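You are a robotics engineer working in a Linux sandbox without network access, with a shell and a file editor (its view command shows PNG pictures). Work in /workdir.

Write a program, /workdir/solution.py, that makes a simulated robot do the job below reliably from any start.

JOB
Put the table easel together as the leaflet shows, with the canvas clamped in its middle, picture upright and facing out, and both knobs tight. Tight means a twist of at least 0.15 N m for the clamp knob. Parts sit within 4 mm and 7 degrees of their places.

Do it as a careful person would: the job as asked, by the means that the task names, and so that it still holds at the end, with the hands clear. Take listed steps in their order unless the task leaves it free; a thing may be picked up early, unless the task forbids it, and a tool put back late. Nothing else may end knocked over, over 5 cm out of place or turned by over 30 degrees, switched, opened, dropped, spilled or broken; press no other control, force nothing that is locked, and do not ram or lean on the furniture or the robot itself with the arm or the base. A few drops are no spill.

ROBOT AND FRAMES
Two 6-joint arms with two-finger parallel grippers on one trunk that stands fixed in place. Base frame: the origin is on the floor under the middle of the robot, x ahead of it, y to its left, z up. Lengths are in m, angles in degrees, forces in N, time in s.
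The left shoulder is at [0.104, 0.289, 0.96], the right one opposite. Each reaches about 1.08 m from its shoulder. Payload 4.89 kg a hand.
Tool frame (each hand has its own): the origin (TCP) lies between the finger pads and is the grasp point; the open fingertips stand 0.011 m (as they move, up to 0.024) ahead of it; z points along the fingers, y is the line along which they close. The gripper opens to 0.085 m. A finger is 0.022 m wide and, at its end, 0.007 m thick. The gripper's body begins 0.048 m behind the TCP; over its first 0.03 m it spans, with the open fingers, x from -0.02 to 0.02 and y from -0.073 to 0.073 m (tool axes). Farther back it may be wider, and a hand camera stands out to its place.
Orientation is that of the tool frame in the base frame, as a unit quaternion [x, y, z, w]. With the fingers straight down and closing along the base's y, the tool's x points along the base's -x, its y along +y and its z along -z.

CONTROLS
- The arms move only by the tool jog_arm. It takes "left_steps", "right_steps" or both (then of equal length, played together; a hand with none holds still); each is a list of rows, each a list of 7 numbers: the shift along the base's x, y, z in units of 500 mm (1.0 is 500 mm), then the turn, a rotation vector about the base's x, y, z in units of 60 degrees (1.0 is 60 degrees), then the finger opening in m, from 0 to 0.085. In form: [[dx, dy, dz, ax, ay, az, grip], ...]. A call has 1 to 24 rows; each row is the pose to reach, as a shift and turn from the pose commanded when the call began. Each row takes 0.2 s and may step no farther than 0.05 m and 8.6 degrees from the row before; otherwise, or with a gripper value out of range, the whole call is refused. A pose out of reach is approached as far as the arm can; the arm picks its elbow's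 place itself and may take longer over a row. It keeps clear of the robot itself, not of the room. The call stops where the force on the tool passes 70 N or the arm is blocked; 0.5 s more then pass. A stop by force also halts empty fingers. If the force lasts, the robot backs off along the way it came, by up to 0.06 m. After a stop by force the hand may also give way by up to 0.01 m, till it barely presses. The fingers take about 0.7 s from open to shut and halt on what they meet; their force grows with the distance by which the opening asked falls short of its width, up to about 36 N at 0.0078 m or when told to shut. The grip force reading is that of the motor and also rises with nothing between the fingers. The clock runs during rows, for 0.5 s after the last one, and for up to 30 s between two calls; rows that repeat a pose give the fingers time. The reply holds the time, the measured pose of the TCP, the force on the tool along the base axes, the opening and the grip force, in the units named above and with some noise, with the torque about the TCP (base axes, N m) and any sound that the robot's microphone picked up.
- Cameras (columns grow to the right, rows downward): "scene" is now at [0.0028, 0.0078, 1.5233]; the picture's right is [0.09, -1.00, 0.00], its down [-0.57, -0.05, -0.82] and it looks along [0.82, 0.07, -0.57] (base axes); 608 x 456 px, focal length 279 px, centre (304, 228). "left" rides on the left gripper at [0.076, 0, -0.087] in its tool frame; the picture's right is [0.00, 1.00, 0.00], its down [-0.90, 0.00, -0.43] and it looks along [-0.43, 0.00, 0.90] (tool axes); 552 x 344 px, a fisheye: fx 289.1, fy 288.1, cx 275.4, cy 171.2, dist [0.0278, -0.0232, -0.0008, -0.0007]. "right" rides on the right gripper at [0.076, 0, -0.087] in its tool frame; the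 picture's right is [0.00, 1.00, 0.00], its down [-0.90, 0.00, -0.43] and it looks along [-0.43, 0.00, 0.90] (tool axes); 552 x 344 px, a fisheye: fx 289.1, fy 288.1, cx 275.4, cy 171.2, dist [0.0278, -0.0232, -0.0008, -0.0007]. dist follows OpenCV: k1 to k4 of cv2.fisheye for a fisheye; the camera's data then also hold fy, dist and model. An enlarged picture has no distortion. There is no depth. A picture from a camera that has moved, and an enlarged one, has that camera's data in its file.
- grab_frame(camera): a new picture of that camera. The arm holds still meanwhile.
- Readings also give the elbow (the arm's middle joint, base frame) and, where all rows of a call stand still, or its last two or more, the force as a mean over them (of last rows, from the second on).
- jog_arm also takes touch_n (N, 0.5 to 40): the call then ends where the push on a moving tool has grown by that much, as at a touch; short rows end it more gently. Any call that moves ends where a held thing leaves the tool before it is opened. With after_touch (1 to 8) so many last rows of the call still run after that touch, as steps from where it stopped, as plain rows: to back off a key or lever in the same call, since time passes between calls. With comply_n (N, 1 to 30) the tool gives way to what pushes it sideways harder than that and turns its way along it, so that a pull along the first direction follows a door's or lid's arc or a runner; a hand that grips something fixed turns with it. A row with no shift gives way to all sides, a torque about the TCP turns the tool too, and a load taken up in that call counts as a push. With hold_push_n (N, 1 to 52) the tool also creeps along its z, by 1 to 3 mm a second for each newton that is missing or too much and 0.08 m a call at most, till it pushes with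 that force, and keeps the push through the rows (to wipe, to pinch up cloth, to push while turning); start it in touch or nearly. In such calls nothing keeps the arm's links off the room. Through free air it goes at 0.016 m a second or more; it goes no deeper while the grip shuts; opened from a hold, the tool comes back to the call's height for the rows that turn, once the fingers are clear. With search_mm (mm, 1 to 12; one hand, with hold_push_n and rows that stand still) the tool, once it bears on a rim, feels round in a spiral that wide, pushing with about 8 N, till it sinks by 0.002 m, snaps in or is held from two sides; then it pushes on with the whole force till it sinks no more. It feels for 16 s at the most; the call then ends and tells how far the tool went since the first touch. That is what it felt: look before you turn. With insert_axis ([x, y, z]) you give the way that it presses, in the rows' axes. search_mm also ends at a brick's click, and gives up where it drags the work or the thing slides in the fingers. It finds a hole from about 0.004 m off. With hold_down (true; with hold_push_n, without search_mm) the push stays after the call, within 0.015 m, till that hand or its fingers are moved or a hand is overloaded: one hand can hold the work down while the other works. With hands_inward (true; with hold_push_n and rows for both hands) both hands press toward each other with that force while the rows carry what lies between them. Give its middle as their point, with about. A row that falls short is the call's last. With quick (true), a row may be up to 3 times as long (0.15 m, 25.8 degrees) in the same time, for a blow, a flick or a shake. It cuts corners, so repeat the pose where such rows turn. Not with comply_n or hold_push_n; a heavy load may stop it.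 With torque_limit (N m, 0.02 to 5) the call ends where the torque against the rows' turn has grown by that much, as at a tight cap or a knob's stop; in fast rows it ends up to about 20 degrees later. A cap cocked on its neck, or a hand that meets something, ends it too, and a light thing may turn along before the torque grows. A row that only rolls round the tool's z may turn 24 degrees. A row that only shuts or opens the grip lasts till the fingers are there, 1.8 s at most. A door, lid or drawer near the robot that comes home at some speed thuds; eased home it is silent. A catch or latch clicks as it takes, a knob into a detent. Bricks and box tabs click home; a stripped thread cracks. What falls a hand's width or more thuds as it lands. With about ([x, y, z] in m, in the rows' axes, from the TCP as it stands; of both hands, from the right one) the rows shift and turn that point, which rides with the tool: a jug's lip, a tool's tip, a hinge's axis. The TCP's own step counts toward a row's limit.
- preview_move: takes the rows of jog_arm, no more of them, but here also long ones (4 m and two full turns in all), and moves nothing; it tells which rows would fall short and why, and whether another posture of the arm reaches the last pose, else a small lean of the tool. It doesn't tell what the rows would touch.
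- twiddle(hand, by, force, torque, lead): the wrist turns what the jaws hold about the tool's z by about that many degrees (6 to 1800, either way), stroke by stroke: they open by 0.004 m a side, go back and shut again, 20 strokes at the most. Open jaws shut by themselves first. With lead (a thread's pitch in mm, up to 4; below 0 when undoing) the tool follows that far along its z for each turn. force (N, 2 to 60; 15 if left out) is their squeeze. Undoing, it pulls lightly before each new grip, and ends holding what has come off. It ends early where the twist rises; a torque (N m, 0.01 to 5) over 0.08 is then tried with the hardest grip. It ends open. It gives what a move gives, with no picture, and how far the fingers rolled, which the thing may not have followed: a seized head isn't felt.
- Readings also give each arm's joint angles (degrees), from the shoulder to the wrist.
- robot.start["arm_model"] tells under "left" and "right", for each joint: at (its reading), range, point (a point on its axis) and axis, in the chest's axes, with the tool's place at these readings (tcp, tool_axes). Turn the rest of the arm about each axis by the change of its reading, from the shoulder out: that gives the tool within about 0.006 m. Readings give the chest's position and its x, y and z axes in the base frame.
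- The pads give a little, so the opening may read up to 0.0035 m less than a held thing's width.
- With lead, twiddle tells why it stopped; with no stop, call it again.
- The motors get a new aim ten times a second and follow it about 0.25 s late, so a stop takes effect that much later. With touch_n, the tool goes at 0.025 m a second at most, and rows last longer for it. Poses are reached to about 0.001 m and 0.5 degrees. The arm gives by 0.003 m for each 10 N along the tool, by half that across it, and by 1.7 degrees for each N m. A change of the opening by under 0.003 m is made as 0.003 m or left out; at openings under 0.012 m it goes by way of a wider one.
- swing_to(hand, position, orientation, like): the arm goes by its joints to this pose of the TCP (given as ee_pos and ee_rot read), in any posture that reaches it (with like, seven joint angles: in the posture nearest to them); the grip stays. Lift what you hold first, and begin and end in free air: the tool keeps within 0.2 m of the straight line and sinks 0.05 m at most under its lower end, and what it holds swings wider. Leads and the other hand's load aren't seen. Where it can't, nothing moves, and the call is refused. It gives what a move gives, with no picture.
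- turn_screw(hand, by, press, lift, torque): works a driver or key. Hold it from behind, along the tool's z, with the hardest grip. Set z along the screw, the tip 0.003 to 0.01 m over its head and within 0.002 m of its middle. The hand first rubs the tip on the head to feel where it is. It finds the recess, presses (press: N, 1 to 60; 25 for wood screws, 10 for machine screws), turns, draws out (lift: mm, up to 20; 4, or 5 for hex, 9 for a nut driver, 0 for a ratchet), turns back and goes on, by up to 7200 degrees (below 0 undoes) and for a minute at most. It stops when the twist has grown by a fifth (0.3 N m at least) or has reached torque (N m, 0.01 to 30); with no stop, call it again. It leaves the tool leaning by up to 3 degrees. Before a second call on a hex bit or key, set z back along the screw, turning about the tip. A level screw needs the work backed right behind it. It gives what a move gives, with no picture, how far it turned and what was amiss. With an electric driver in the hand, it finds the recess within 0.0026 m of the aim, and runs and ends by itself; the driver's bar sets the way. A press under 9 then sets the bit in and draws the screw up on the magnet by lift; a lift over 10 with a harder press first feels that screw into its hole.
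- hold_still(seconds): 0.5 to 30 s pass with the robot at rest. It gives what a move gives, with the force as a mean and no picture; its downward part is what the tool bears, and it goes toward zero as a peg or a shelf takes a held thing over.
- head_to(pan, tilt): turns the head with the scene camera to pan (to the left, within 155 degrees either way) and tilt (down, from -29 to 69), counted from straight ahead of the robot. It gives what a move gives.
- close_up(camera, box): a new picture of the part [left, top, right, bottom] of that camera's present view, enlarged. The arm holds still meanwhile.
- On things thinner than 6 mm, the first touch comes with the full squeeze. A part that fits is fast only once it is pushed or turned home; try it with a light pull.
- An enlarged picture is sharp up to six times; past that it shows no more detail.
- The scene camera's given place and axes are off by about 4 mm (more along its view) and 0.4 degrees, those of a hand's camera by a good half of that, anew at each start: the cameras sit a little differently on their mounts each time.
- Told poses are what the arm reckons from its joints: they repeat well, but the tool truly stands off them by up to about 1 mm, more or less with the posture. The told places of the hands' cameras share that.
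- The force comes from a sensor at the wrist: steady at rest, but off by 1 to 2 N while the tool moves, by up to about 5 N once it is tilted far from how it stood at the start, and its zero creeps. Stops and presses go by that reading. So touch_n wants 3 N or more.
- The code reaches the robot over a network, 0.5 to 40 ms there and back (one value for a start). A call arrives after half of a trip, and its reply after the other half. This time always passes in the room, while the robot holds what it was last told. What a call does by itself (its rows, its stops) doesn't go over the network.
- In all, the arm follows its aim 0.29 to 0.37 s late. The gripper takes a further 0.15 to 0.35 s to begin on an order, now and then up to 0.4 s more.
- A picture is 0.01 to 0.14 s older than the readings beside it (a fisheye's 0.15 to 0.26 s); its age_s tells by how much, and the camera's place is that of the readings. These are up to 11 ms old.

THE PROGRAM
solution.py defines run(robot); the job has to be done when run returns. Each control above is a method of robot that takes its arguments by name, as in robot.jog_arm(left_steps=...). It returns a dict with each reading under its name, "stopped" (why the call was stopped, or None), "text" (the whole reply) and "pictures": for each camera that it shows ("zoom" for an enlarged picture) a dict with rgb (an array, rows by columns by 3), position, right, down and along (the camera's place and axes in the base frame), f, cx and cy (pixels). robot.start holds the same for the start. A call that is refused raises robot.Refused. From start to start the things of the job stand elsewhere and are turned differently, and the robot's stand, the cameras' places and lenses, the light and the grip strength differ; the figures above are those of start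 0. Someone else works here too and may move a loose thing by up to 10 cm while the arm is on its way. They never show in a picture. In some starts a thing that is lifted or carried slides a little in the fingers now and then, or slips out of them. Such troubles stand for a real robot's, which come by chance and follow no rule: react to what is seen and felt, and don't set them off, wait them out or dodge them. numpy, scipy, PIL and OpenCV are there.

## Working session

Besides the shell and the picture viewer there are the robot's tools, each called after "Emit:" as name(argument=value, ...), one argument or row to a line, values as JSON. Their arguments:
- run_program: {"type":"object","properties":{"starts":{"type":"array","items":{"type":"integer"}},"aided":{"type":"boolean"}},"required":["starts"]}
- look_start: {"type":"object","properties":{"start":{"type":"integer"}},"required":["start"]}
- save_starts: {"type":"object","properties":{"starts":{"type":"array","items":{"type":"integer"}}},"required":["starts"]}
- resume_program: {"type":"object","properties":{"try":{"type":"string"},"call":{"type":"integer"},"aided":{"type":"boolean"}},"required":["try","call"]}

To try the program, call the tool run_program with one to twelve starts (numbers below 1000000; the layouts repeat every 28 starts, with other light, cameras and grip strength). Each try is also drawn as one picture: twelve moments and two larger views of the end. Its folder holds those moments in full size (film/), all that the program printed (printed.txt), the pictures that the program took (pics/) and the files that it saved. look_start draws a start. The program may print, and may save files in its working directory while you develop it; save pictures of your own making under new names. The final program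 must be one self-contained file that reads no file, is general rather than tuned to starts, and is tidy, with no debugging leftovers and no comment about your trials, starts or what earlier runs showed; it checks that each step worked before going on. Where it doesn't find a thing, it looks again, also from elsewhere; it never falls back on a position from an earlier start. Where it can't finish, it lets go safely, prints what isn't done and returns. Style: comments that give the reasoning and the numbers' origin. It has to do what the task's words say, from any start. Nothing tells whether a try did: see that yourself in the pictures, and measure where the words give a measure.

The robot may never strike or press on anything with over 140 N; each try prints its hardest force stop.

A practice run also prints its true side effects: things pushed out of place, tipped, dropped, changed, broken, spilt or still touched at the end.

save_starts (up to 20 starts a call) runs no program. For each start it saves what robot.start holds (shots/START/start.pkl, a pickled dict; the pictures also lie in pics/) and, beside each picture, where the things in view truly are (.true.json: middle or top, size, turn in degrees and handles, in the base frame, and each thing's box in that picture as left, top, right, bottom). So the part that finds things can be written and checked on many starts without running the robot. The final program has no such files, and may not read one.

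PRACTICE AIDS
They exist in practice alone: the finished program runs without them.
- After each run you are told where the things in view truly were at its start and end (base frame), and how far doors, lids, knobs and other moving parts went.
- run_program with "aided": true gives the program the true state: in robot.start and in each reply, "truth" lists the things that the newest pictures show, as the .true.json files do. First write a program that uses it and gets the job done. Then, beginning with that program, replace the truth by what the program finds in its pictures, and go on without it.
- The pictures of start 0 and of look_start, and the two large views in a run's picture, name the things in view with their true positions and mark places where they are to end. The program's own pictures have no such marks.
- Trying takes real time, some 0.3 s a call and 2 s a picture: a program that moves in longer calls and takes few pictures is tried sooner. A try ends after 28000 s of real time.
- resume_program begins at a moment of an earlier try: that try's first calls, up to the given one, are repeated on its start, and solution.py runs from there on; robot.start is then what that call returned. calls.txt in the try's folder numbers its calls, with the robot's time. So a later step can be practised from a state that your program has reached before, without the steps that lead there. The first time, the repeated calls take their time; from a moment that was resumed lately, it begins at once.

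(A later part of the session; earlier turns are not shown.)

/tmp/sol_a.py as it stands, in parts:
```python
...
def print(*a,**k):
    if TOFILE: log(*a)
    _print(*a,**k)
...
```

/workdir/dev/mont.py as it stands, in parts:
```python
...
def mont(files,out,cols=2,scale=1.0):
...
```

```bash
cd /workdir/dev; cat s4_vision.py s1_shape.py
```

```text
# ---------------------------------------------------------------------------
# Seeing: the edges of the known shapes are fitted to enlarged pictures
# ---------------------------------------------------------------------------

class Thing:
    """A part in the room. While a hand holds it, grasp is the tool's pose in the part's frame."""

    def __init__(self, kind, place=None):
        self.kind, self.place = kind, place
        self.hand = self.grasp = None
        self.rested = place                 # where it last lay
        self.seat = None                    # its seat in the easel, once it is in it

    def middle(self):
        return apply(self.place, self.kind.middle)

    def corners(self):
        return apply(self.place, self.kind.corners)

    def entry(self, starts, ends):
        back = inv(self.place)
        return self.kind.shape.entry(apply(back, starts), apply(back, ends))

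    def edges(self, eye):
        points, tangents = self.kind.shape.edges(apply(inv(self.place), eye))
        return apply(self.place, points), tangents @ self.place[:3, :3].T


def camera_pose(picture):
    axes = np.column_stack([picture["right"], picture["down"], picture["along"]])
    return pose(picture["position"], Rotation.from_matrix(axes).as_matrix())


class View:
    """An enlarged (hence undistorted) picture, and where the robot's own body was in it."""

    def __init__(self, camera, picture, correction, robot_balls):
        self.camera, self.robot_balls = camera, robot_balls
        self.place = camera_pose(picture) @ correction
        self.focal = picture["f"]
        self.centre = np.array([picture["cx"], picture["cy"]]) - 0.5
        self.rgb = np.asarray(picture["rgb"])[..., :3].astype(np.float32)
        # The root makes edges in shade count about as much as edges in the light.
        self.tones = cv2.GaussianBlur(np.sqrt(self.rgb + 8), (0, 0), 0.8)
        self.size = np.array(self.rgb.shape[1::-1])
        step = self.tones[:, 2:] - self.tones[:, :-2]
        self.grain = max(0.03, np.median(np.linalg.norm(step, axis=2)))

    def project(self, points):
        """Pixels and depths of points."""
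        local = apply(inv(self.place), points)
        depth = np.maximum(local[..., 2], 1e-4)
        return local[..., :2] / depth[..., None] * self.focal + self.centre, depth

    def shows(self, points, things):
        """Which of the points are in the picture and hidden by neither robot nor things."""
        pixels, depth = self.project(points)
        shown = (depth > 0.03) & (pixels > 4).all(1) & (pixels < self.size - 5).all(1)
        shown[shown] = in_sight(self.place[:3, 3], points[shown], things, self.robot_balls)
        return shown

    def sample(self, image, pixels):
        pixels = pixels.astype(np.float32)
        return cv2.remap(image, pixels[..., 0], pixels[..., 1], cv2.INTER_LINEAR,
                         borderMode=cv2.BORDER_REPLICATE)


def in_sight(eye, points, things, robot_balls):
    free = ~balls_hide(robot_balls, eye, points)
    for thing in things:
        if free.any():
            free[free] = thing.entry(eye, points[free]) == 1
    return free


class Doubt:
    """How far some things, or the cameras of some views, may be off.

    mm and degrees are standard deviations along and about the axes of `about`
    (for cameras: their own). The fit finds step, in units of these.
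    """

    def __init__(self, members, mm, degrees, about=None):
        self.members = members
        self.sigma = np.r_[np.ones(3) * mm * MM, np.ones(3) * np.radians(degrees)]
        self.step = np.zeros(6)
        self.slight = np.median(mm) <= 0.5 and np.max(degrees) <= 0.3      # needs no search
        self.of_camera = isinstance(members[0], View)
        if not self.of_camera:
            about = pose(members[0].middle()) if about is None else about
            self.about = frame(about[:3, 3], about[:3, 2], about[:3, 1])    # rid of rounding errors

    def motion(self):
        return twist(self.step * self.sigma)

    def narrow(self, mm, degrees):
        """Takes on a smaller size, so that the next fit hands the motion on to other doubts."""
        sigma = np.r_[np.ones(3) * mm * MM, np.ones(3) * np.radians(degrees)]
        self.step, self.sigma = self.step * self.sigma / sigma, sigma

    def advance(self, step):
        before = inv(self.motion())
        self.step = self.step + step
        for member in self.members:
            if self.of_camera:
                member.place = member.place @ before @ self.motion()
            else:
                member.place = self.about @ self.motion() @ before @ inv(self.about) @ member.place

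    def effect(self, view, thing, points, slopes):
        """Pixels by which a unit step moves the thing's edge points across their edges."""
        if (view if self.of_camera else thing) not in self.members:
            return np.zeros((len(points), 6))
        about, sign = (view.place, -1) if self.of_camera else (self.about, 1)
        slopes = slopes @ about[:3, :3]
        return sign * np.hstack([slopes, np.cross(apply(inv(about), points), slopes)]) * self.sigma


def camera_doubt(view):
    """What is left after calibration. Along the view it also stands for errors in the parts' sizes."""
    return Doubt([view], (0.5, 0.5, 1.5), 0.1)


class Marks:
    """For the visible edge points of things: the picture's edges that lie across from them."""

    PER_POINT = 4

    def __init__(self, views, things, world, doubts, spread):
        found = [self.of(view, thing, world, doubts, spread) for view in views for thing in things]
        found = [columns for columns in found if columns]
        empty = [np.zeros((0, n)) for n in (6 * len(doubts), self.PER_POINT, self.PER_POINT, 1)]
        self.effect, self.offset, self.weight, self.per_mm = map(np.vstack, zip(empty, *found))
        # Which points belong together, being of one thing in one view.
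        self.group = np.repeat(np.arange(len(found)), [len(columns[0]) for columns in found])

    def of(self, view, thing, world, doubts, spread):
        points, tangents = thing.edges(view.place[:3, 3])
        pixels, depth = view.project(points)
        run = view.project(points + tangents * MM)[0] - pixels
        length = np.linalg.norm(run, axis=1)
        # About one point for each 5 px of edge.
        keep = np.diff(np.cumsum(np.minimum(length / 5, 1)) // 1, prepend=0) > 0
        keep[keep] = view.shows(points[keep], world)
        if not keep.any():
            return None
        points, pixels, depth, run = points[keep], pixels[keep], depth[keep], unit(run[keep])
        across = run[:, ::-1] * (1, -1)
        slopes = np.column_stack([across * view.focal, -((pixels - view.centre) * across).sum(1)])
        slopes = slopes / depth[:, None] @ view.place[:3, :3].T
        effect = np.hstack([doubt.effect(view, thing, points, slopes) for doubt in doubts]
                           + [np.zeros((len(points), 0))])

        reach = np.clip(spread * np.linalg.norm(effect, axis=1), 0, 60)[:, None] + 5
        offsets = np.arange(-int(reach.max()) - 2, int(reach.max()) + 3.0)
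        line = pixels[:, None] + offsets[:, None] * across[:, None]
        tones = sum(view.sample(view.tones, line + aside * run[:, None]) for aside in (-2, 0, 2)) / 3
        change = np.linalg.norm(tones[:, 2:] - tones[:, :-2], axis=2)
        before, at, after = change[:, :-2], change[:, 1:-1], change[:, 2:]
        # Peaks of the change, placed between pixels by a parabola. The faint halo
        # that sharpening leaves beside a strong edge is no edge of its own.
        offset = offsets[2:-2] + 0.5 * (before - after) / np.minimum(before - 2 * at + after, -1e-6)
        nearby = cv2.dilate(at, np.ones((1, 7), np.uint8))
        peak = (at >= before) & (at > after) & (at > 0.3 * nearby) & (np.abs(offsets[2:-2]) <= reach)
        weight = np.where(peak, at ** 2 / (at ** 2 + (3 * view.grain) ** 2), 0)
        best = np.argsort(-weight * np.sqrt(at) / (1 + (offset / reach) ** 2), 1)[:, :self.PER_POINT]
        return (effect, np.take_along_axis(offset, best, 1), np.take_along_axis(weight, best, 1),
                (view.focal * MM / depth)[:, None])

    def nearness(self, moves, blur):
        """How well each edge point, moved by so many pixels, meets each of its marks."""
        return self.weight * np.exp(-0.5 * ((self.offset - moves[..., None]) / blur) ** 2)

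    def refine(self, step, so_far, blur):
        """One round of least squares on the nearest marks, held back by the doubts' sizes."""
        near = self.nearness(self.effect @ step, blur)
        target = np.take_along_axis(self.offset, near.argmax(1)[:, None], 1)[:, 0]
        # Neighbouring points share their errors, so each counts as if it were 1.5 px unsure.
        weighted = self.effect * near.max(1)[:, None] / 1.5 ** 2
        return np.linalg.solve(weighted.T @ self.effect + np.eye(len(step)),
                               weighted.T @ target - so_far)

    def search(self, so_far, start, anew):
        """The step that fits best, among many that are drawn round start.

        Only the points picked by anew are matched afresh; the steps are drawn as widely
        as the doubts and the other points' matches allow.
        """
        kept = self.effect * (self.nearness(self.effect @ start, 1.5).max(1) * ~anew)[:, None] / 1.5 ** 2
        spread = np.linalg.cholesky(np.linalg.inv(kept.T @ self.effect + np.eye(len(start))))
        freedom = self.effect[anew] @ spread
        blur = max(2.0, 0.2 * np.median(np.linalg.norm(freedom, axis=1)))
        # A false match is mostly far off in one or two ways and right in the others.
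        ways = np.linalg.svd(freedom, full_matrices=False)[2][:6] @ spread.T
        size = 1200, len(ways)
        steps = start + RANDOM.normal(size=size) * 2.2 * RANDOM.random(size) ** 2 @ ways
        steps[0] = start
        some = np.flatnonzero(anew)[::1 + anew.sum() // 300]
        moves = steps @ self.effect[some].T
        scores = (self.weight[some] / (1 + ((self.offset[some] - moves[..., None]) / blur) ** 2)).max(2)
        scores, results = scores.sum(1), [start]
        for _ in range(12 if anew.all() else 6):
            step = steps[scores.argmax()]
            scores[np.abs(moves - moves[scores.argmax()]).max(1) < 2 * blur] = 0    # much the same step
            for width in np.geomspace(1.5 * blur, 1.2, 8):
                step = self.refine(step, so_far, np.where(anew, width, min(width, 1.5))[:, None])
            results.append(step)
        return max(results, key=lambda step: self.nearness(self.effect @ step, 1.2).max(1).sum()
                   - 0.5 * ((step + so_far) ** 2).sum())


def fit(views, things, world, doubts):
    """Moves the doubts' members until the things' edges lie on the pictures' edges.

    The doubts are first searched one by one, in their order, then refined together.
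    A camera is searched on the things whose own search isn't still to come.
    """
    loose = [thing for doubt in doubts if not doubt.of_camera and not doubt.slight
             for thing in doubt.members]
    for doubt in doubts:
        if doubt.slight:
            continue
        if doubt.of_camera:
            marks = Marks(doubt.members, [t for t in things if t not in loose], world, [doubt], 3)
        else:
            marks = Marks(views, doubt.members, world, [doubt], 3)
            loose = [thing for thing in loose if thing not in doubt.members]
        if len(marks.effect) >= 10:
            doubt.advance(marks.search(doubt.step, np.zeros(6), marks.group >= 0))
    refine(views, things, world, doubts)
    for enough in (0.85, 0.7, 0.7) if len(views) > 1 else ():
        if reconsider(views, things, world, doubts, enough):
            refine(views, things, world, doubts)


def reconsider(views, things, world, doubts, enough):
    """Undoes false matches: what fits a view less than enough is matched afresh, the rest staying.

    False matches can prop each other up, so that is done for all at once and for each alone.
    Tells whether anything was moved.
    """
    marks = Marks(views, things, world, doubts, 2)
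    so_far = np.concatenate([doubt.step for doubt in doubts])
    step = 0 * so_far
    near = marks.nearness(marks.effect @ step, 1.5).max(1)
    poor = [group for group in np.unique(marks.group) if near[marks.group == group].mean() < enough]
    for groups in [poor, *poor] if len(poor) > 1 else poor:
        step = marks.search(so_far, step, np.isin(marks.group, groups))
    for doubt, part in zip(doubts, step.reshape(-1, 6)):
        doubt.advance(part)
    return step.any()


def refine(views, things, world, doubts):
    for blurs in ((4, 3, 2.5, 2), (2, 1.5, 1.2, 1, 1)):
        marks = Marks(views, things, world, doubts, 0.3)
        so_far = np.concatenate([doubt.step for doubt in doubts])
        step = 0 * so_far
        for blur in blurs:
            step = marks.refine(step, so_far, blur)
        for doubt, part in zip(doubts, step.reshape(-1, 6)):
            doubt.advance(part)


def support(views, things, world):
    """The share of the things' visible edge points that the pictures bear out, and their number."""
    marks = Marks(views, things, world, [], 0)
    near = marks.nearness(np.zeros(len(marks.offset)), np.maximum(1.2, 0.4 * marks.per_mm))
    return (near.max(1).mean() if len(near) else 0.0), len(near)


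# ---------------------------------------------------------------------------
# Shapes: solids (for collisions and for what hides what) and edges (to be seen)
# ---------------------------------------------------------------------------

class Shape:
    """A rigid thing made of boxes and cylinders. Its builders take mm."""

    def __init__(self):
        self.boxes, self.cylinders = [], []     # (pose, half sizes); cylinders run along z
        self.points, self.tangents = np.zeros((0, 3)), np.zeros((0, 3))

    def _edge(self, points, tangents, at):
        self.points = np.vstack([self.points, apply(at, points * MM)])
        self.tangents = np.vstack([self.tangents, tangents @ at[:3, :3].T])

    def line(self, a, b, at=np.eye(4)):
        """Edge points 1 mm apart; the last millimetre at a corner is left out."""
        a, b = np.array(a, float), np.array(b, float)
        length = np.linalg.norm(b - a)
        share = np.linspace(1, length - 1, max(2, round(length) - 1))[:, None] / length
        self._edge(a + share * (b - a), np.tile(unit(b - a), (len(share), 1)), at)
        return self

    def rect(self, xs, ys, z, at=np.eye(4)):
        for x in xs:
            self.line((x, ys[0], z), (x, ys[1], z), at)
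        for y in ys:
            self.line((xs[0], y, z), (xs[1], y, z), at)
        return self

    def ring(self, radius, z, at=np.eye(4)):
        a = np.linspace(0, 2 * np.pi, max(40, round(6 * radius)), endpoint=False)
        self._edge(np.column_stack([radius * np.cos(a), radius * np.sin(a), 0 * a + z]),
                   np.column_stack([-np.sin(a), np.cos(a), 0 * a]), at)
        return self

    def outline(self, xs, ys, zs, at=np.eye(4)):
        """The twelve edges of a box."""
        for z in zs:
            self.rect(xs, ys, z, at)
        for x, y in itertools.product(xs, ys):
            self.line((x, y, zs[0]), (x, y, zs[1]), at)
        return self

    def box(self, xs, ys, zs, at=np.eye(4), edges=True):
        span = np.array([xs, ys, zs], float)
        self.boxes.append((at @ shift(*span.mean(1)), np.ptp(span, axis=1) / 2 * MM))
        return self.outline(xs, ys, zs, at) if edges else self

    def cylinder(self, radius, zs, rims=(0, 1)):
        half = np.array([radius, radius, (zs[1] - zs[0]) / 2]) * MM
        self.cylinders.append((shift(z=np.mean(zs)), half))
        for end in rims:
            self.ring(radius, zs[end])
        return self

    def edges(self, eye):
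        """Edge points and tangents, with the cylinders' outlines as seen from eye."""
        points, tangents = [self.points], [self.tangents]
        for at, (radius, _, half) in self.cylinders:
            bearing = np.arctan2(eye[1], eye[0])
            spread = np.arccos(min(1, radius / max(np.hypot(eye[0], eye[1]), 1e-6)))
            z = at[2, 3] + np.arange(-half + MM, half - 0.5 * MM, 0.7 * MM)
            for a in (bearing - spread, bearing + spread):
                points.append(np.column_stack([0 * z + radius * np.cos(a),
                                               0 * z + radius * np.sin(a), z]))
                tangents.append(np.tile(Z, (len(z), 1)))
        return np.vstack(points), np.vstack(tangents)

    def entry(self, starts, ends):
        """At what share of the way from start to end each ray meets the shape; 1 if it doesn't."""
        share = np.ones(len(ends))
        for round_, solids in ((False, self.boxes), (True, self.cylinders)):
            for at, half in solids:
                half = half - 0.3 * MM          # so that a solid's own near edges stay in sight
                start = apply(inv(at), starts)
                way = apply(inv(at), ends) - start + 1e-12
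                low, high = (-half - start) / way, (half - start) / way
                enter, leave = np.minimum(low, high).max(1), np.maximum(low, high).min(1)
                if round_:
                    a, b = (way[:, :2] ** 2).sum(1), (way[:, :2] * start[..., :2]).sum(1)
                    root = b * b - a * ((start[..., :2] ** 2).sum(-1) - half[0] ** 2)
                    root = np.sqrt(np.maximum(root, 0))
                    enter = np.maximum(enter, (-b - root) / a)
                    leave = np.minimum(leave, (-b + root) / a)
                share = np.where((enter < leave) & (leave > 0), np.minimum(share, enter), share)
        return share

    def balls(self):
        """Balls (x, y, z, radius) that fill the shape, to stand for it while it is carried."""
        balls = []
        for at, half in self.boxes + self.cylinders:
            radius = min(half.min(), 20 * MM)
            steps = [np.linspace(radius - h, h - radius, int((h - radius) / (5 * MM) + 1.9))
                     for h in half]
            centres = apply(at, list(itertools.product(*steps)))
            balls.append(np.column_stack([centres, np.full(len(centres), radius)]))
        return np.vstack(balls)

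    def corners(self):
        signs = np.array(list(itertools.product((-1, 1), repeat=3)))
        return np.vstack([apply(at, signs * half) for at, half in self.boxes + self.cylinders])


class Solids:
    """Placed shapes, stacked so that many balls can be tested against them at once."""

    def __init__(self, placed):
        solids = [(T @ at, half, round_) for shape, T in placed
                  for round_, group in ((False, shape.boxes), (True, shape.cylinders))
                  for at, half in group]
        self.into = np.array([inv(at)[:3] for at, _, _ in solids])
        self.half = np.array([half for _, half, _ in solids])
        self.round = np.array([round_ for _, _, round_ in solids])

    def distances(self, balls):
        """For each ball the distance to the nearest solid; negative where they overlap."""
        local = np.abs(self.into[:, :, :3] @ balls[:, :3].T + self.into[:, :, 3:])
        local[self.round, 0] = np.hypot(local[self.round, 0], local[self.round, 1])
        local[self.round, 1] = 0
        out = local - self.half[:, :, None]
        distance = np.sqrt((np.maximum(out, 0) ** 2).sum(1)) + np.minimum(out.max(1), 0)
        return distance.min(0) - balls[:, 3]

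    def clearance(self, balls):
        return self.distances(balls).min()


def placed_balls(T, balls):
    return np.column_stack([apply(T, balls[:, :3]), balls[:, 3]])


def ball_clearance(a, b):
    return (cdist(a[:, :3], b[:, :3]) - a[:, 3:] - b[:, 3]).min()


def balls_hide(balls, eye, points):
    """Which of the points the balls hide from eye. A camera's own housing hides nothing."""
    centres = balls[:, :3] - eye
    length = np.linalg.norm(points - eye, axis=1)[:, None]
    along = (points - eye) / length @ centres.T
    across = (centres ** 2).sum(1) - along ** 2
    return ((across < balls[:, 3] ** 2) & (along > 15 * MM) & (along < length)).any(1)
```

```bash
cd /workdir/dev; cat s5_rig.py; cat mont.py; ls /workdir/runs/037_start1010 | grep -E "ghost|c20[0-9]"; ls /workdir/runs/037_start16 | grep ghost
```

```text
# ---------------------------------------------------------------------------
# The robot: moving clear of everything, and taking pictures
# ---------------------------------------------------------------------------

class Setback(Exception):
    """A step went wrong; it can be tried afresh."""


class Short(Setback):
    """An arm didn't get where it was to go, and has met nothing."""


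def in_order(costs, most):
    """Indices of the lowest finite costs."""
    return [i for i in np.argsort(costs)[:most] if np.isfinite(costs[i])]


class Rig:
    """The robot and what it knows of the things around it."""

    def __init__(self, robot):
        self.robot, self.reading = robot, robot.start
        self.lenses = robot.start["pictures"]
        self.aim = {hand: self.tool(hand) for hand in SIDE}
        self.opening = {hand: WIDE_OPEN for hand in SIDE}
        self.mount = {hand: inv(self.tool(hand)) @ camera_pose(self.lenses[hand]) for hand in SIDE}
        self.head = camera_pose(self.lenses["scene"])
        self.correction = {camera: np.eye(4) for camera in self.lenses}
        self.board, self.room, self.things = Thing(BOARD), Thing(ROOM), []
        self.easel = []                     # the base and what has been fitted to it
        self.whim = 0                       # grows with each setback, so that other grasps get a turn
        self.searching = True               # while so, a part may lie anywhere on the table

    # -- readings --

    def tool(self, hand):
        axes = Rotation.from_quat(self.reading[hand + "_ee_rot"]).as_matrix()
        return pose(self.reading[hand + "_ee_pos"], axes)

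    def joints(self, hand):
        return np.delete(self.reading[hand + "_joint angles"], 2)   # the third doesn't move

    def width(self, hand):
        return min(WIDE_OPEN, max(0, round(self.reading[hand + "_grip_width"], 3)))

    def force(self, hand):
        return np.array(self.reading[hand + "_force"])

    def held(self, hand):
        return next((thing for thing in self.things if thing.hand == hand), None)

    def seen(self):
        """All things whose place is known."""
        self.room.place = self.board.place
        return [thing for thing in [self.board, self.room, *self.things] if thing.place is not None]

    # -- what is in the way --

    def solids(self, but=()):
        return Solids([(UNKNOWN, self.board.place)] * self.searching
                      + [(thing.kind.shape, thing.place) for thing in self.seen()
                         if not thing.hand and thing not in but])

    def body(self, hand, q=None, opening=None, load=True):
        """Balls round an arm with its hand and load, as it stands or at the joint angles q."""
        tool, links = arm_at(hand, self.joints(hand) if q is None else q)
        tool = self.tool(hand) if q is None else tool
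        balls = [links, placed_balls(tool, hand_balls(opening or self.width(hand)))]
        thing = self.held(hand)
        if thing and load:
            balls.append(placed_balls(tool @ inv(thing.grasp.tool), thing.kind.balls))
        return np.vstack(balls)

    def room_for(self, hand):
        """A function that tells how much room the arm has at given joint angles."""
        solids, other = self.solids(), self.body(OTHER[hand])

        def room(q):
            balls = self.body(hand, q)
            return min(solids.clearance(balls), ball_clearance(balls, other))
        return room

    # -- moving --

    def play(self, hand, poses, **options):
        """Sends tool poses as rows. Returns why the robot stopped, if it did."""
        for first in range(0, len(poses), 24):
            start, rows = self.aim[hand], poses[first:first + 24]
            steps = [[*((T - start)[:3, 3] / 0.5).tolist(), *(rotation_between(start, T) / 60).tolist(),
                      float(self.opening[hand])] for T in rows]
            self.aim[hand] = rows[-1]
            self.note(hand, self.robot.jog_arm(**{hand + "_steps": steps}, **options))
            if self.reading["stopped"]:
                break
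        return self.reading["stopped"]

    def note(self, hand, reading):
        self.reading = reading
        if hand and reading["stopped"]:
            self.aim[hand] = self.tool(hand)
        for thing in self.things:
            if thing.hand:
                thing.place = self.tool(thing.hand) @ inv(thing.grasp.tool)
                # The pads give by up to 3.5 mm; fingers that close farther are empty.
                if self.width(thing.hand) < max(2 * MM, thing.grasp.pinch.width - 9 * MM):
                    thing.hand = None
                    raise Setback(f"the {thing.kind.name} slipped out of the fingers")

    def line(self, hand, goal, pace=20, rest=2, **options):
        """Moves straight from the last aim, by so many mm a row, then rests for some rows."""
        distance, degrees = gap(self.aim[hand], goal)
        count = max(1, int(np.ceil(max(distance / (pace * MM), degrees / min(7, max(1, pace / 2))))))
        poses = [between(self.aim[hand], goal, (k + 1) / count) for k in range(count)]
        return self.play(hand, poses + [goal] * rest, **options)

    def glide(self, hand, goal, pace=20, **options):
        """A straight move that ends in free air, where the reading is the best aim to go on from."""
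        stopped = self.line(hand, goal, pace, **options)
        self.aim[hand] = self.tool(hand)
        return stopped

    def rest(self, seconds):
        self.note(None, self.robot.hold_still(seconds=seconds))

    def set_fingers(self, hand, opening):
        self.opening[hand] = min(opening, WIDE_OPEN)
        self.play(hand, [self.aim[hand]])

    def ready_fingers(self, hand, opening):
        """Sets empty fingers for their next task, away from whatever stands between or beside them."""
        swept = [hand_balls(round(width, 3)) for width in np.linspace(self.width(hand), opening, 5)]
        if self.solids().clearance(placed_balls(self.tool(hand), np.vstack(swept))) < 4 * MM:
            self.park(hand)
        self.set_fingers(hand, opening)

    def travel(self, hand, goal):
        """Goes to a pose along a way on which arm and load keep clear of everything."""
        start, end = self.joints(hand), solve_arm(hand, goal)
        if np.isnan(end).any():
            raise Short(f"the {hand} arm can't reach a pose")
        slacks = (0, 0.04, 1) if self.held(hand) else (1,)
        way = next(filter(None, (self.plan(hand, start, end, slack) for slack in slacks)), None)
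        if way is None:
            raise Short(f"no free way for the {hand} arm")
        pace = 30 if self.held(hand) else 42
        for a, b in zip(way, way[1:]):
            fine = [arm_at(hand, q)[0] for q in np.linspace(a, b, 9)]
            distance, degrees = np.max([gap(A, B) for A, B in zip(fine, fine[1:])], axis=0) * 8
            count = int(max(distance / (pace * MM), degrees / 7, np.abs(b - a).max() / 8)) + 1
            poses = [arm_at(hand, q)[0] for q in np.linspace(a, b, count + 1)[1:]]
            if b is end:
                poses[-1:] = [goal] * 3
            if self.play(hand, poses):
                raise Setback(f"the {hand} arm was stopped on its way")
        self.aim[hand] = self.tool(hand)
        if gap(self.tool(hand), goal)[0] > 5 * MM:
            raise Short(f"the {hand} arm fell short")

    def fence(self, hand, ends, slack):
        """A function that tells, at given joint angles, how far the load is within the space
        that it is to keep to, and which shift would bring it there.

        That space lies low over the table, and the farther from its front edge the higher it
        is, so that a part that slips stays on the table. It takes in both ends of the way.
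        """
        part = self.held(hand)
        middle = apply(inv(part.grasp.tool), part.kind.middle) if part else np.zeros(3)
        slanted = np.array([[1, 0, -0.25], Y, Z]) @ self.board.place[:3, :3].T

        def spot(q):
            return slanted @ (apply(arm_at(hand, q)[0], middle) - self.board.place[:3, 3])
        spots = np.array([spot(q) for q in ends])
        low = np.minimum(spots.min(0) - 0.01, (-0.1, -0.33, -1)) - slack
        high = np.maximum(spots.max(0) + (0.01, 0.01, 0.045), (1, 0.33, 0.13)) + slack

        def within(q):
            at = spot(q)
            inward = np.clip(at, low + 0.01, high - 0.01) - at
            return np.minimum(at - low, high - at).min(), np.linalg.solve(slanted, inward)
        return within

    def plan(self, hand, start, end, slack):
        """Joint angles to pass through: straight if that is free, else by random stations; or None."""
        room, within = self.room_for(hand), self.fence(hand, (start, end), slack)
        sweep = np.array([1, 1, 0.65, 0.35, 0.3, 0.2]) * np.radians(1)  # m a degree, at the most
        tight = [(q, min(room(q), 20 * MM) - 2 * MM) for q in (start, end)]

        def free(a, b):
            # 20 mm of room is wanted, since the arm cuts corners; near an end, what that end has.
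            length, gone = np.abs(b - a) @ sweep + 1e-9, 0
            while gone < length:
                q = a + (b - a) * gone / length
                wanted = min(20 * MM, *(has + 0.08 * np.abs(q - at) @ sweep for at, has in tight))
                spare = min(room(q) - wanted, within(q)[0])
                if spare < 0:
                    return False
                gone += spare + 8 * MM
            return True

        def tightened(way):
            """Draws each station toward the line between its neighbours, as far as is free."""
            for k, share in itertools.product(range(1, len(way) - 1), (0.9, 0.6, 0.4, 0.3, 0.2)):
                before, station, after = way[k - 1:k + 2]
                line = np.linspace(before, after, 11)
                nearest = line[(np.abs(line - station) @ sweep).argmin()]
                station = station + share * (nearest - station)
                if free(before, station) and free(station, after):
                    way[k] = station
            return way

        def stations():
            """First those that lead straight out of either end, then more and more remote ones."""
            for far, q in itertools.product((0.04, 0.08, 0.14), (start, end)):
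                tool = arm_at(hand, q)[0]
                for way in (-tool[:3, 2], Z, -X, unit(Z - tool[:3, 2] - X)):
                    yield solve_arm(hand, moved(tool, way * far))
            for spread in np.linspace(5, 80, 700):
                off = RANDOM.normal(size=6) * spread * (0.6, 0.7, 1, 1.3, 1, 1.3)
                share = np.clip(RANDOM.uniform(-0.3, 1.3), 0, 1)
                yield np.clip(start + (end - start) * share + off, JOINT_LOW, JOINT_HIGH)

        if free(start, end):
            return [start, end]
        trees = [[start]], [[end]]
        for station in stations():
            if not np.isnan(station).any():
                station = solve_arm(hand, moved(arm_at(hand, station)[0], within(station)[1]))
            if np.isnan(station).any() or room(station) < 21 * MM:
                continue
            joined = []
            for tree in trees:
                near = sorted(tree, key=lambda way: np.abs(way[-1] - station) @ sweep + 0.1 * len(way))
                joined.append(next((way for way in near[:3] if free(way[-1], station)), None))
                if joined[-1]:
                    tree.append(joined[-1] + [station])
            if all(joined):
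                return tightened(joined[0] + [station] + joined[1][::-1])
        return None

    def park(self, hand):
        """Fingers down, beside the robot and out of the head camera's view of the board."""
        goal = frame((0.47, SIDE[hand] * 0.5, 1.08), -Z, Y)
        if gap(self.tool(hand), goal)[0] > 5 * MM:
            self.travel(hand, goal)

    # -- looking --

    def camera_place(self, camera):
        return self.head if camera == "scene" else self.tool(camera) @ self.mount[camera]

    def snap(self, camera, points):
        """An enlarged picture of the part of the camera's view that holds these points."""
        lens = self.lenses[camera]
        local = apply(inv(self.camera_place(camera)), points)
        aside = np.hypot(local[:, 0], local[:, 1]) + 1e-9
        off_axis = np.minimum(np.arctan2(aside, local[:, 2]), 1.0)
        radius = off_axis if lens.get("model") == "fisheye" else np.tan(off_axis)
        pixels = local[:, :2] * (lens["f"] * radius / aside)[:, None] + (lens["cx"], lens["cy"])
        size = np.array(lens["rgb"].shape[1::-1])
        half = np.maximum(np.ptp(pixels, axis=0) / 2 + 4, size / 12)    # six times at the most
        middle = np.clip((pixels.min(0) + pixels.max(0)) / 2, size / 12, size - size / 12)
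        box = np.r_[np.maximum(middle - half, 0), np.minimum(middle + half, size)]
        reply = self.robot.close_up(camera=camera, box=[int(edge) for edge in box])
        balls = np.vstack([self.body(hand, load=False) for hand in SIDE])
        balls[:, 3] += 2 * MM
        return View(camera, reply["pictures"]["zoom"], self.correction[camera], balls)

    def watch(self, hand, points, direction, distances=(0.18, 0.22, 0.27, 0.33), roll=None, avoid=None):
        """Puts a hand's camera where it sees the points, looking about along direction."""
        count, middle = 4000, np.mean(points, axis=0)
        along = unit(unit(direction) + RANDOM.normal(size=(count, 3))
                     * RANDOM.uniform(0, 0.6, (count, 1)))
        right = unit(np.cross(along, RANDOM.normal(size=(count, 3))))
        distance = RANDOM.choice(distances, count)
        cameras = np.tile(np.eye(4), (count, 1, 1))
        cameras[:, :3] = np.stack([right, np.cross(along, right), along,
                                   middle - along * distance[:, None]], -1)
        # The points are to show 8 degrees over the picture's middle, clear of the fingers.
        tools = cameras @ turn(X, -8) @ inv(self.mount[hand])
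        q = solve_arm(hand, tools)
        costs = (strain(q) + 12 * (1 - along @ unit(direction)) + 3 * distance
                 + np.abs(np.nan_to_num(q) - self.joints(hand)).sum(1) / 600)
        if roll is not None:
            costs += 2 * (1 - right @ unit(roll))
        room, other = self.room_for(hand), self.body(OTHER[hand], load=False)
        choices = []
        for i in in_order(costs, count):
            if room(q[i]) > 20 * MM and (avoid is None
                                         or ball_clearance(self.body(hand, q[i]), avoid) > 20 * MM):
                shown = in_sight(cameras[i, :3, 3], points, self.seen(), other).mean()
                choices.append((costs[i] - 6 * shown, i))
                if len(choices) == 25:
                    break
        for _, i in sorted(choices)[:3]:
            with contextlib.suppress(Short):
                return self.travel(hand, tools[i])
        raise Short(f"no place for the {hand} camera")

    def look_over(self, hand, spot, reach, direction, roll=None):
        """A hand's picture of what lies within so many mm of a spot on the table."""
        self.watch(hand, cube(spot + 0.01 * Z, 5), direction, np.array((0.18, 0.21)) + reach * MM, roll)
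        return self.snap(hand, cube(spot, (reach, reach, 25)))


def cube(middle, mm):
    """The corners of a box that reaches so far each way from middle."""
    return middle + np.array(list(itertools.product((-1, 1), repeat=3))) * mm * MM


import sys
from PIL import Image, ImageDraw
def mont(files,out,cols=2,scale=1.0):
    ims=[Image.open(f).convert('RGB') for f in files]
    ims=[im.resize((int(im.width*scale),int(im.height*scale)),Image.LANCZOS) if scale!=1 else im for im in ims]
    w=max(i.width for i in ims);h=max(i.height for i in ims)
    W=Image.new('RGB',(w*cols,h*((len(ims)+cols-1)//cols)))
    for k,(im,f) in enumerate(zip(ims,files)):
        ImageDraw.Draw(im).text((3,3),'/'.join(f.split('/')[-2:])[:-4],fill=(255,255,0))
        W.paste(im,((k%cols)*w,(k//cols)*h))
    W.save(out)
if __name__=='__main__':
    import os; os.system('rm -f /workdir/pics/m.png'); mont(sys.argv[3:],'/workdir/pics/m.png',int(sys.argv[1]),float(sys.argv[2]))
r089_ghost.pkl
v086_right_c201.jpg
v087_right_c203.jpg
v088_scene_c204.jpg
v089_right_c206.jpg
v090_right_c208.jpg
r050_ghost.pkl
r055_ghost.pkl
r076_ghost.pkl
r086_ghost.pkl
r162_ghost.pkl
```

```bash
cd /workdir/dev; R=/workdir/runs; python3 mont.py 3 0.8 $R/037_start1010/v089_right_c206.jpg $R/037_start1010/v090_right_c208.jpg $R/037_start16/v050*.jpg $R/037_start16/v055*.jpg $R/037_start16/v076*.jpg $R/037_start16/v086*.jpg; cd /workdir; python3 - <<'E'
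import glob
from PIL import Image
import os
fs=[]
for s in (9,18,20):
    p=sorted(glob.glob(f'/workdir/runs/037_start{s}/pics/*_zoom.png'))[-1]
    fs.append(p)
print(fs)
import sys; sys.path.insert(0,'/workdir/dev')
from mont import mont
mont(fs,'/workdir/pics/cups.png',3,0.8)
E
```

```text
['/workdir/runs/037_start9/pics/170_zoom.png', '/workdir/runs/037_start18/pics/174_zoom.png', '/workdir/runs/037_start20/pics/174_zoom.png']
```

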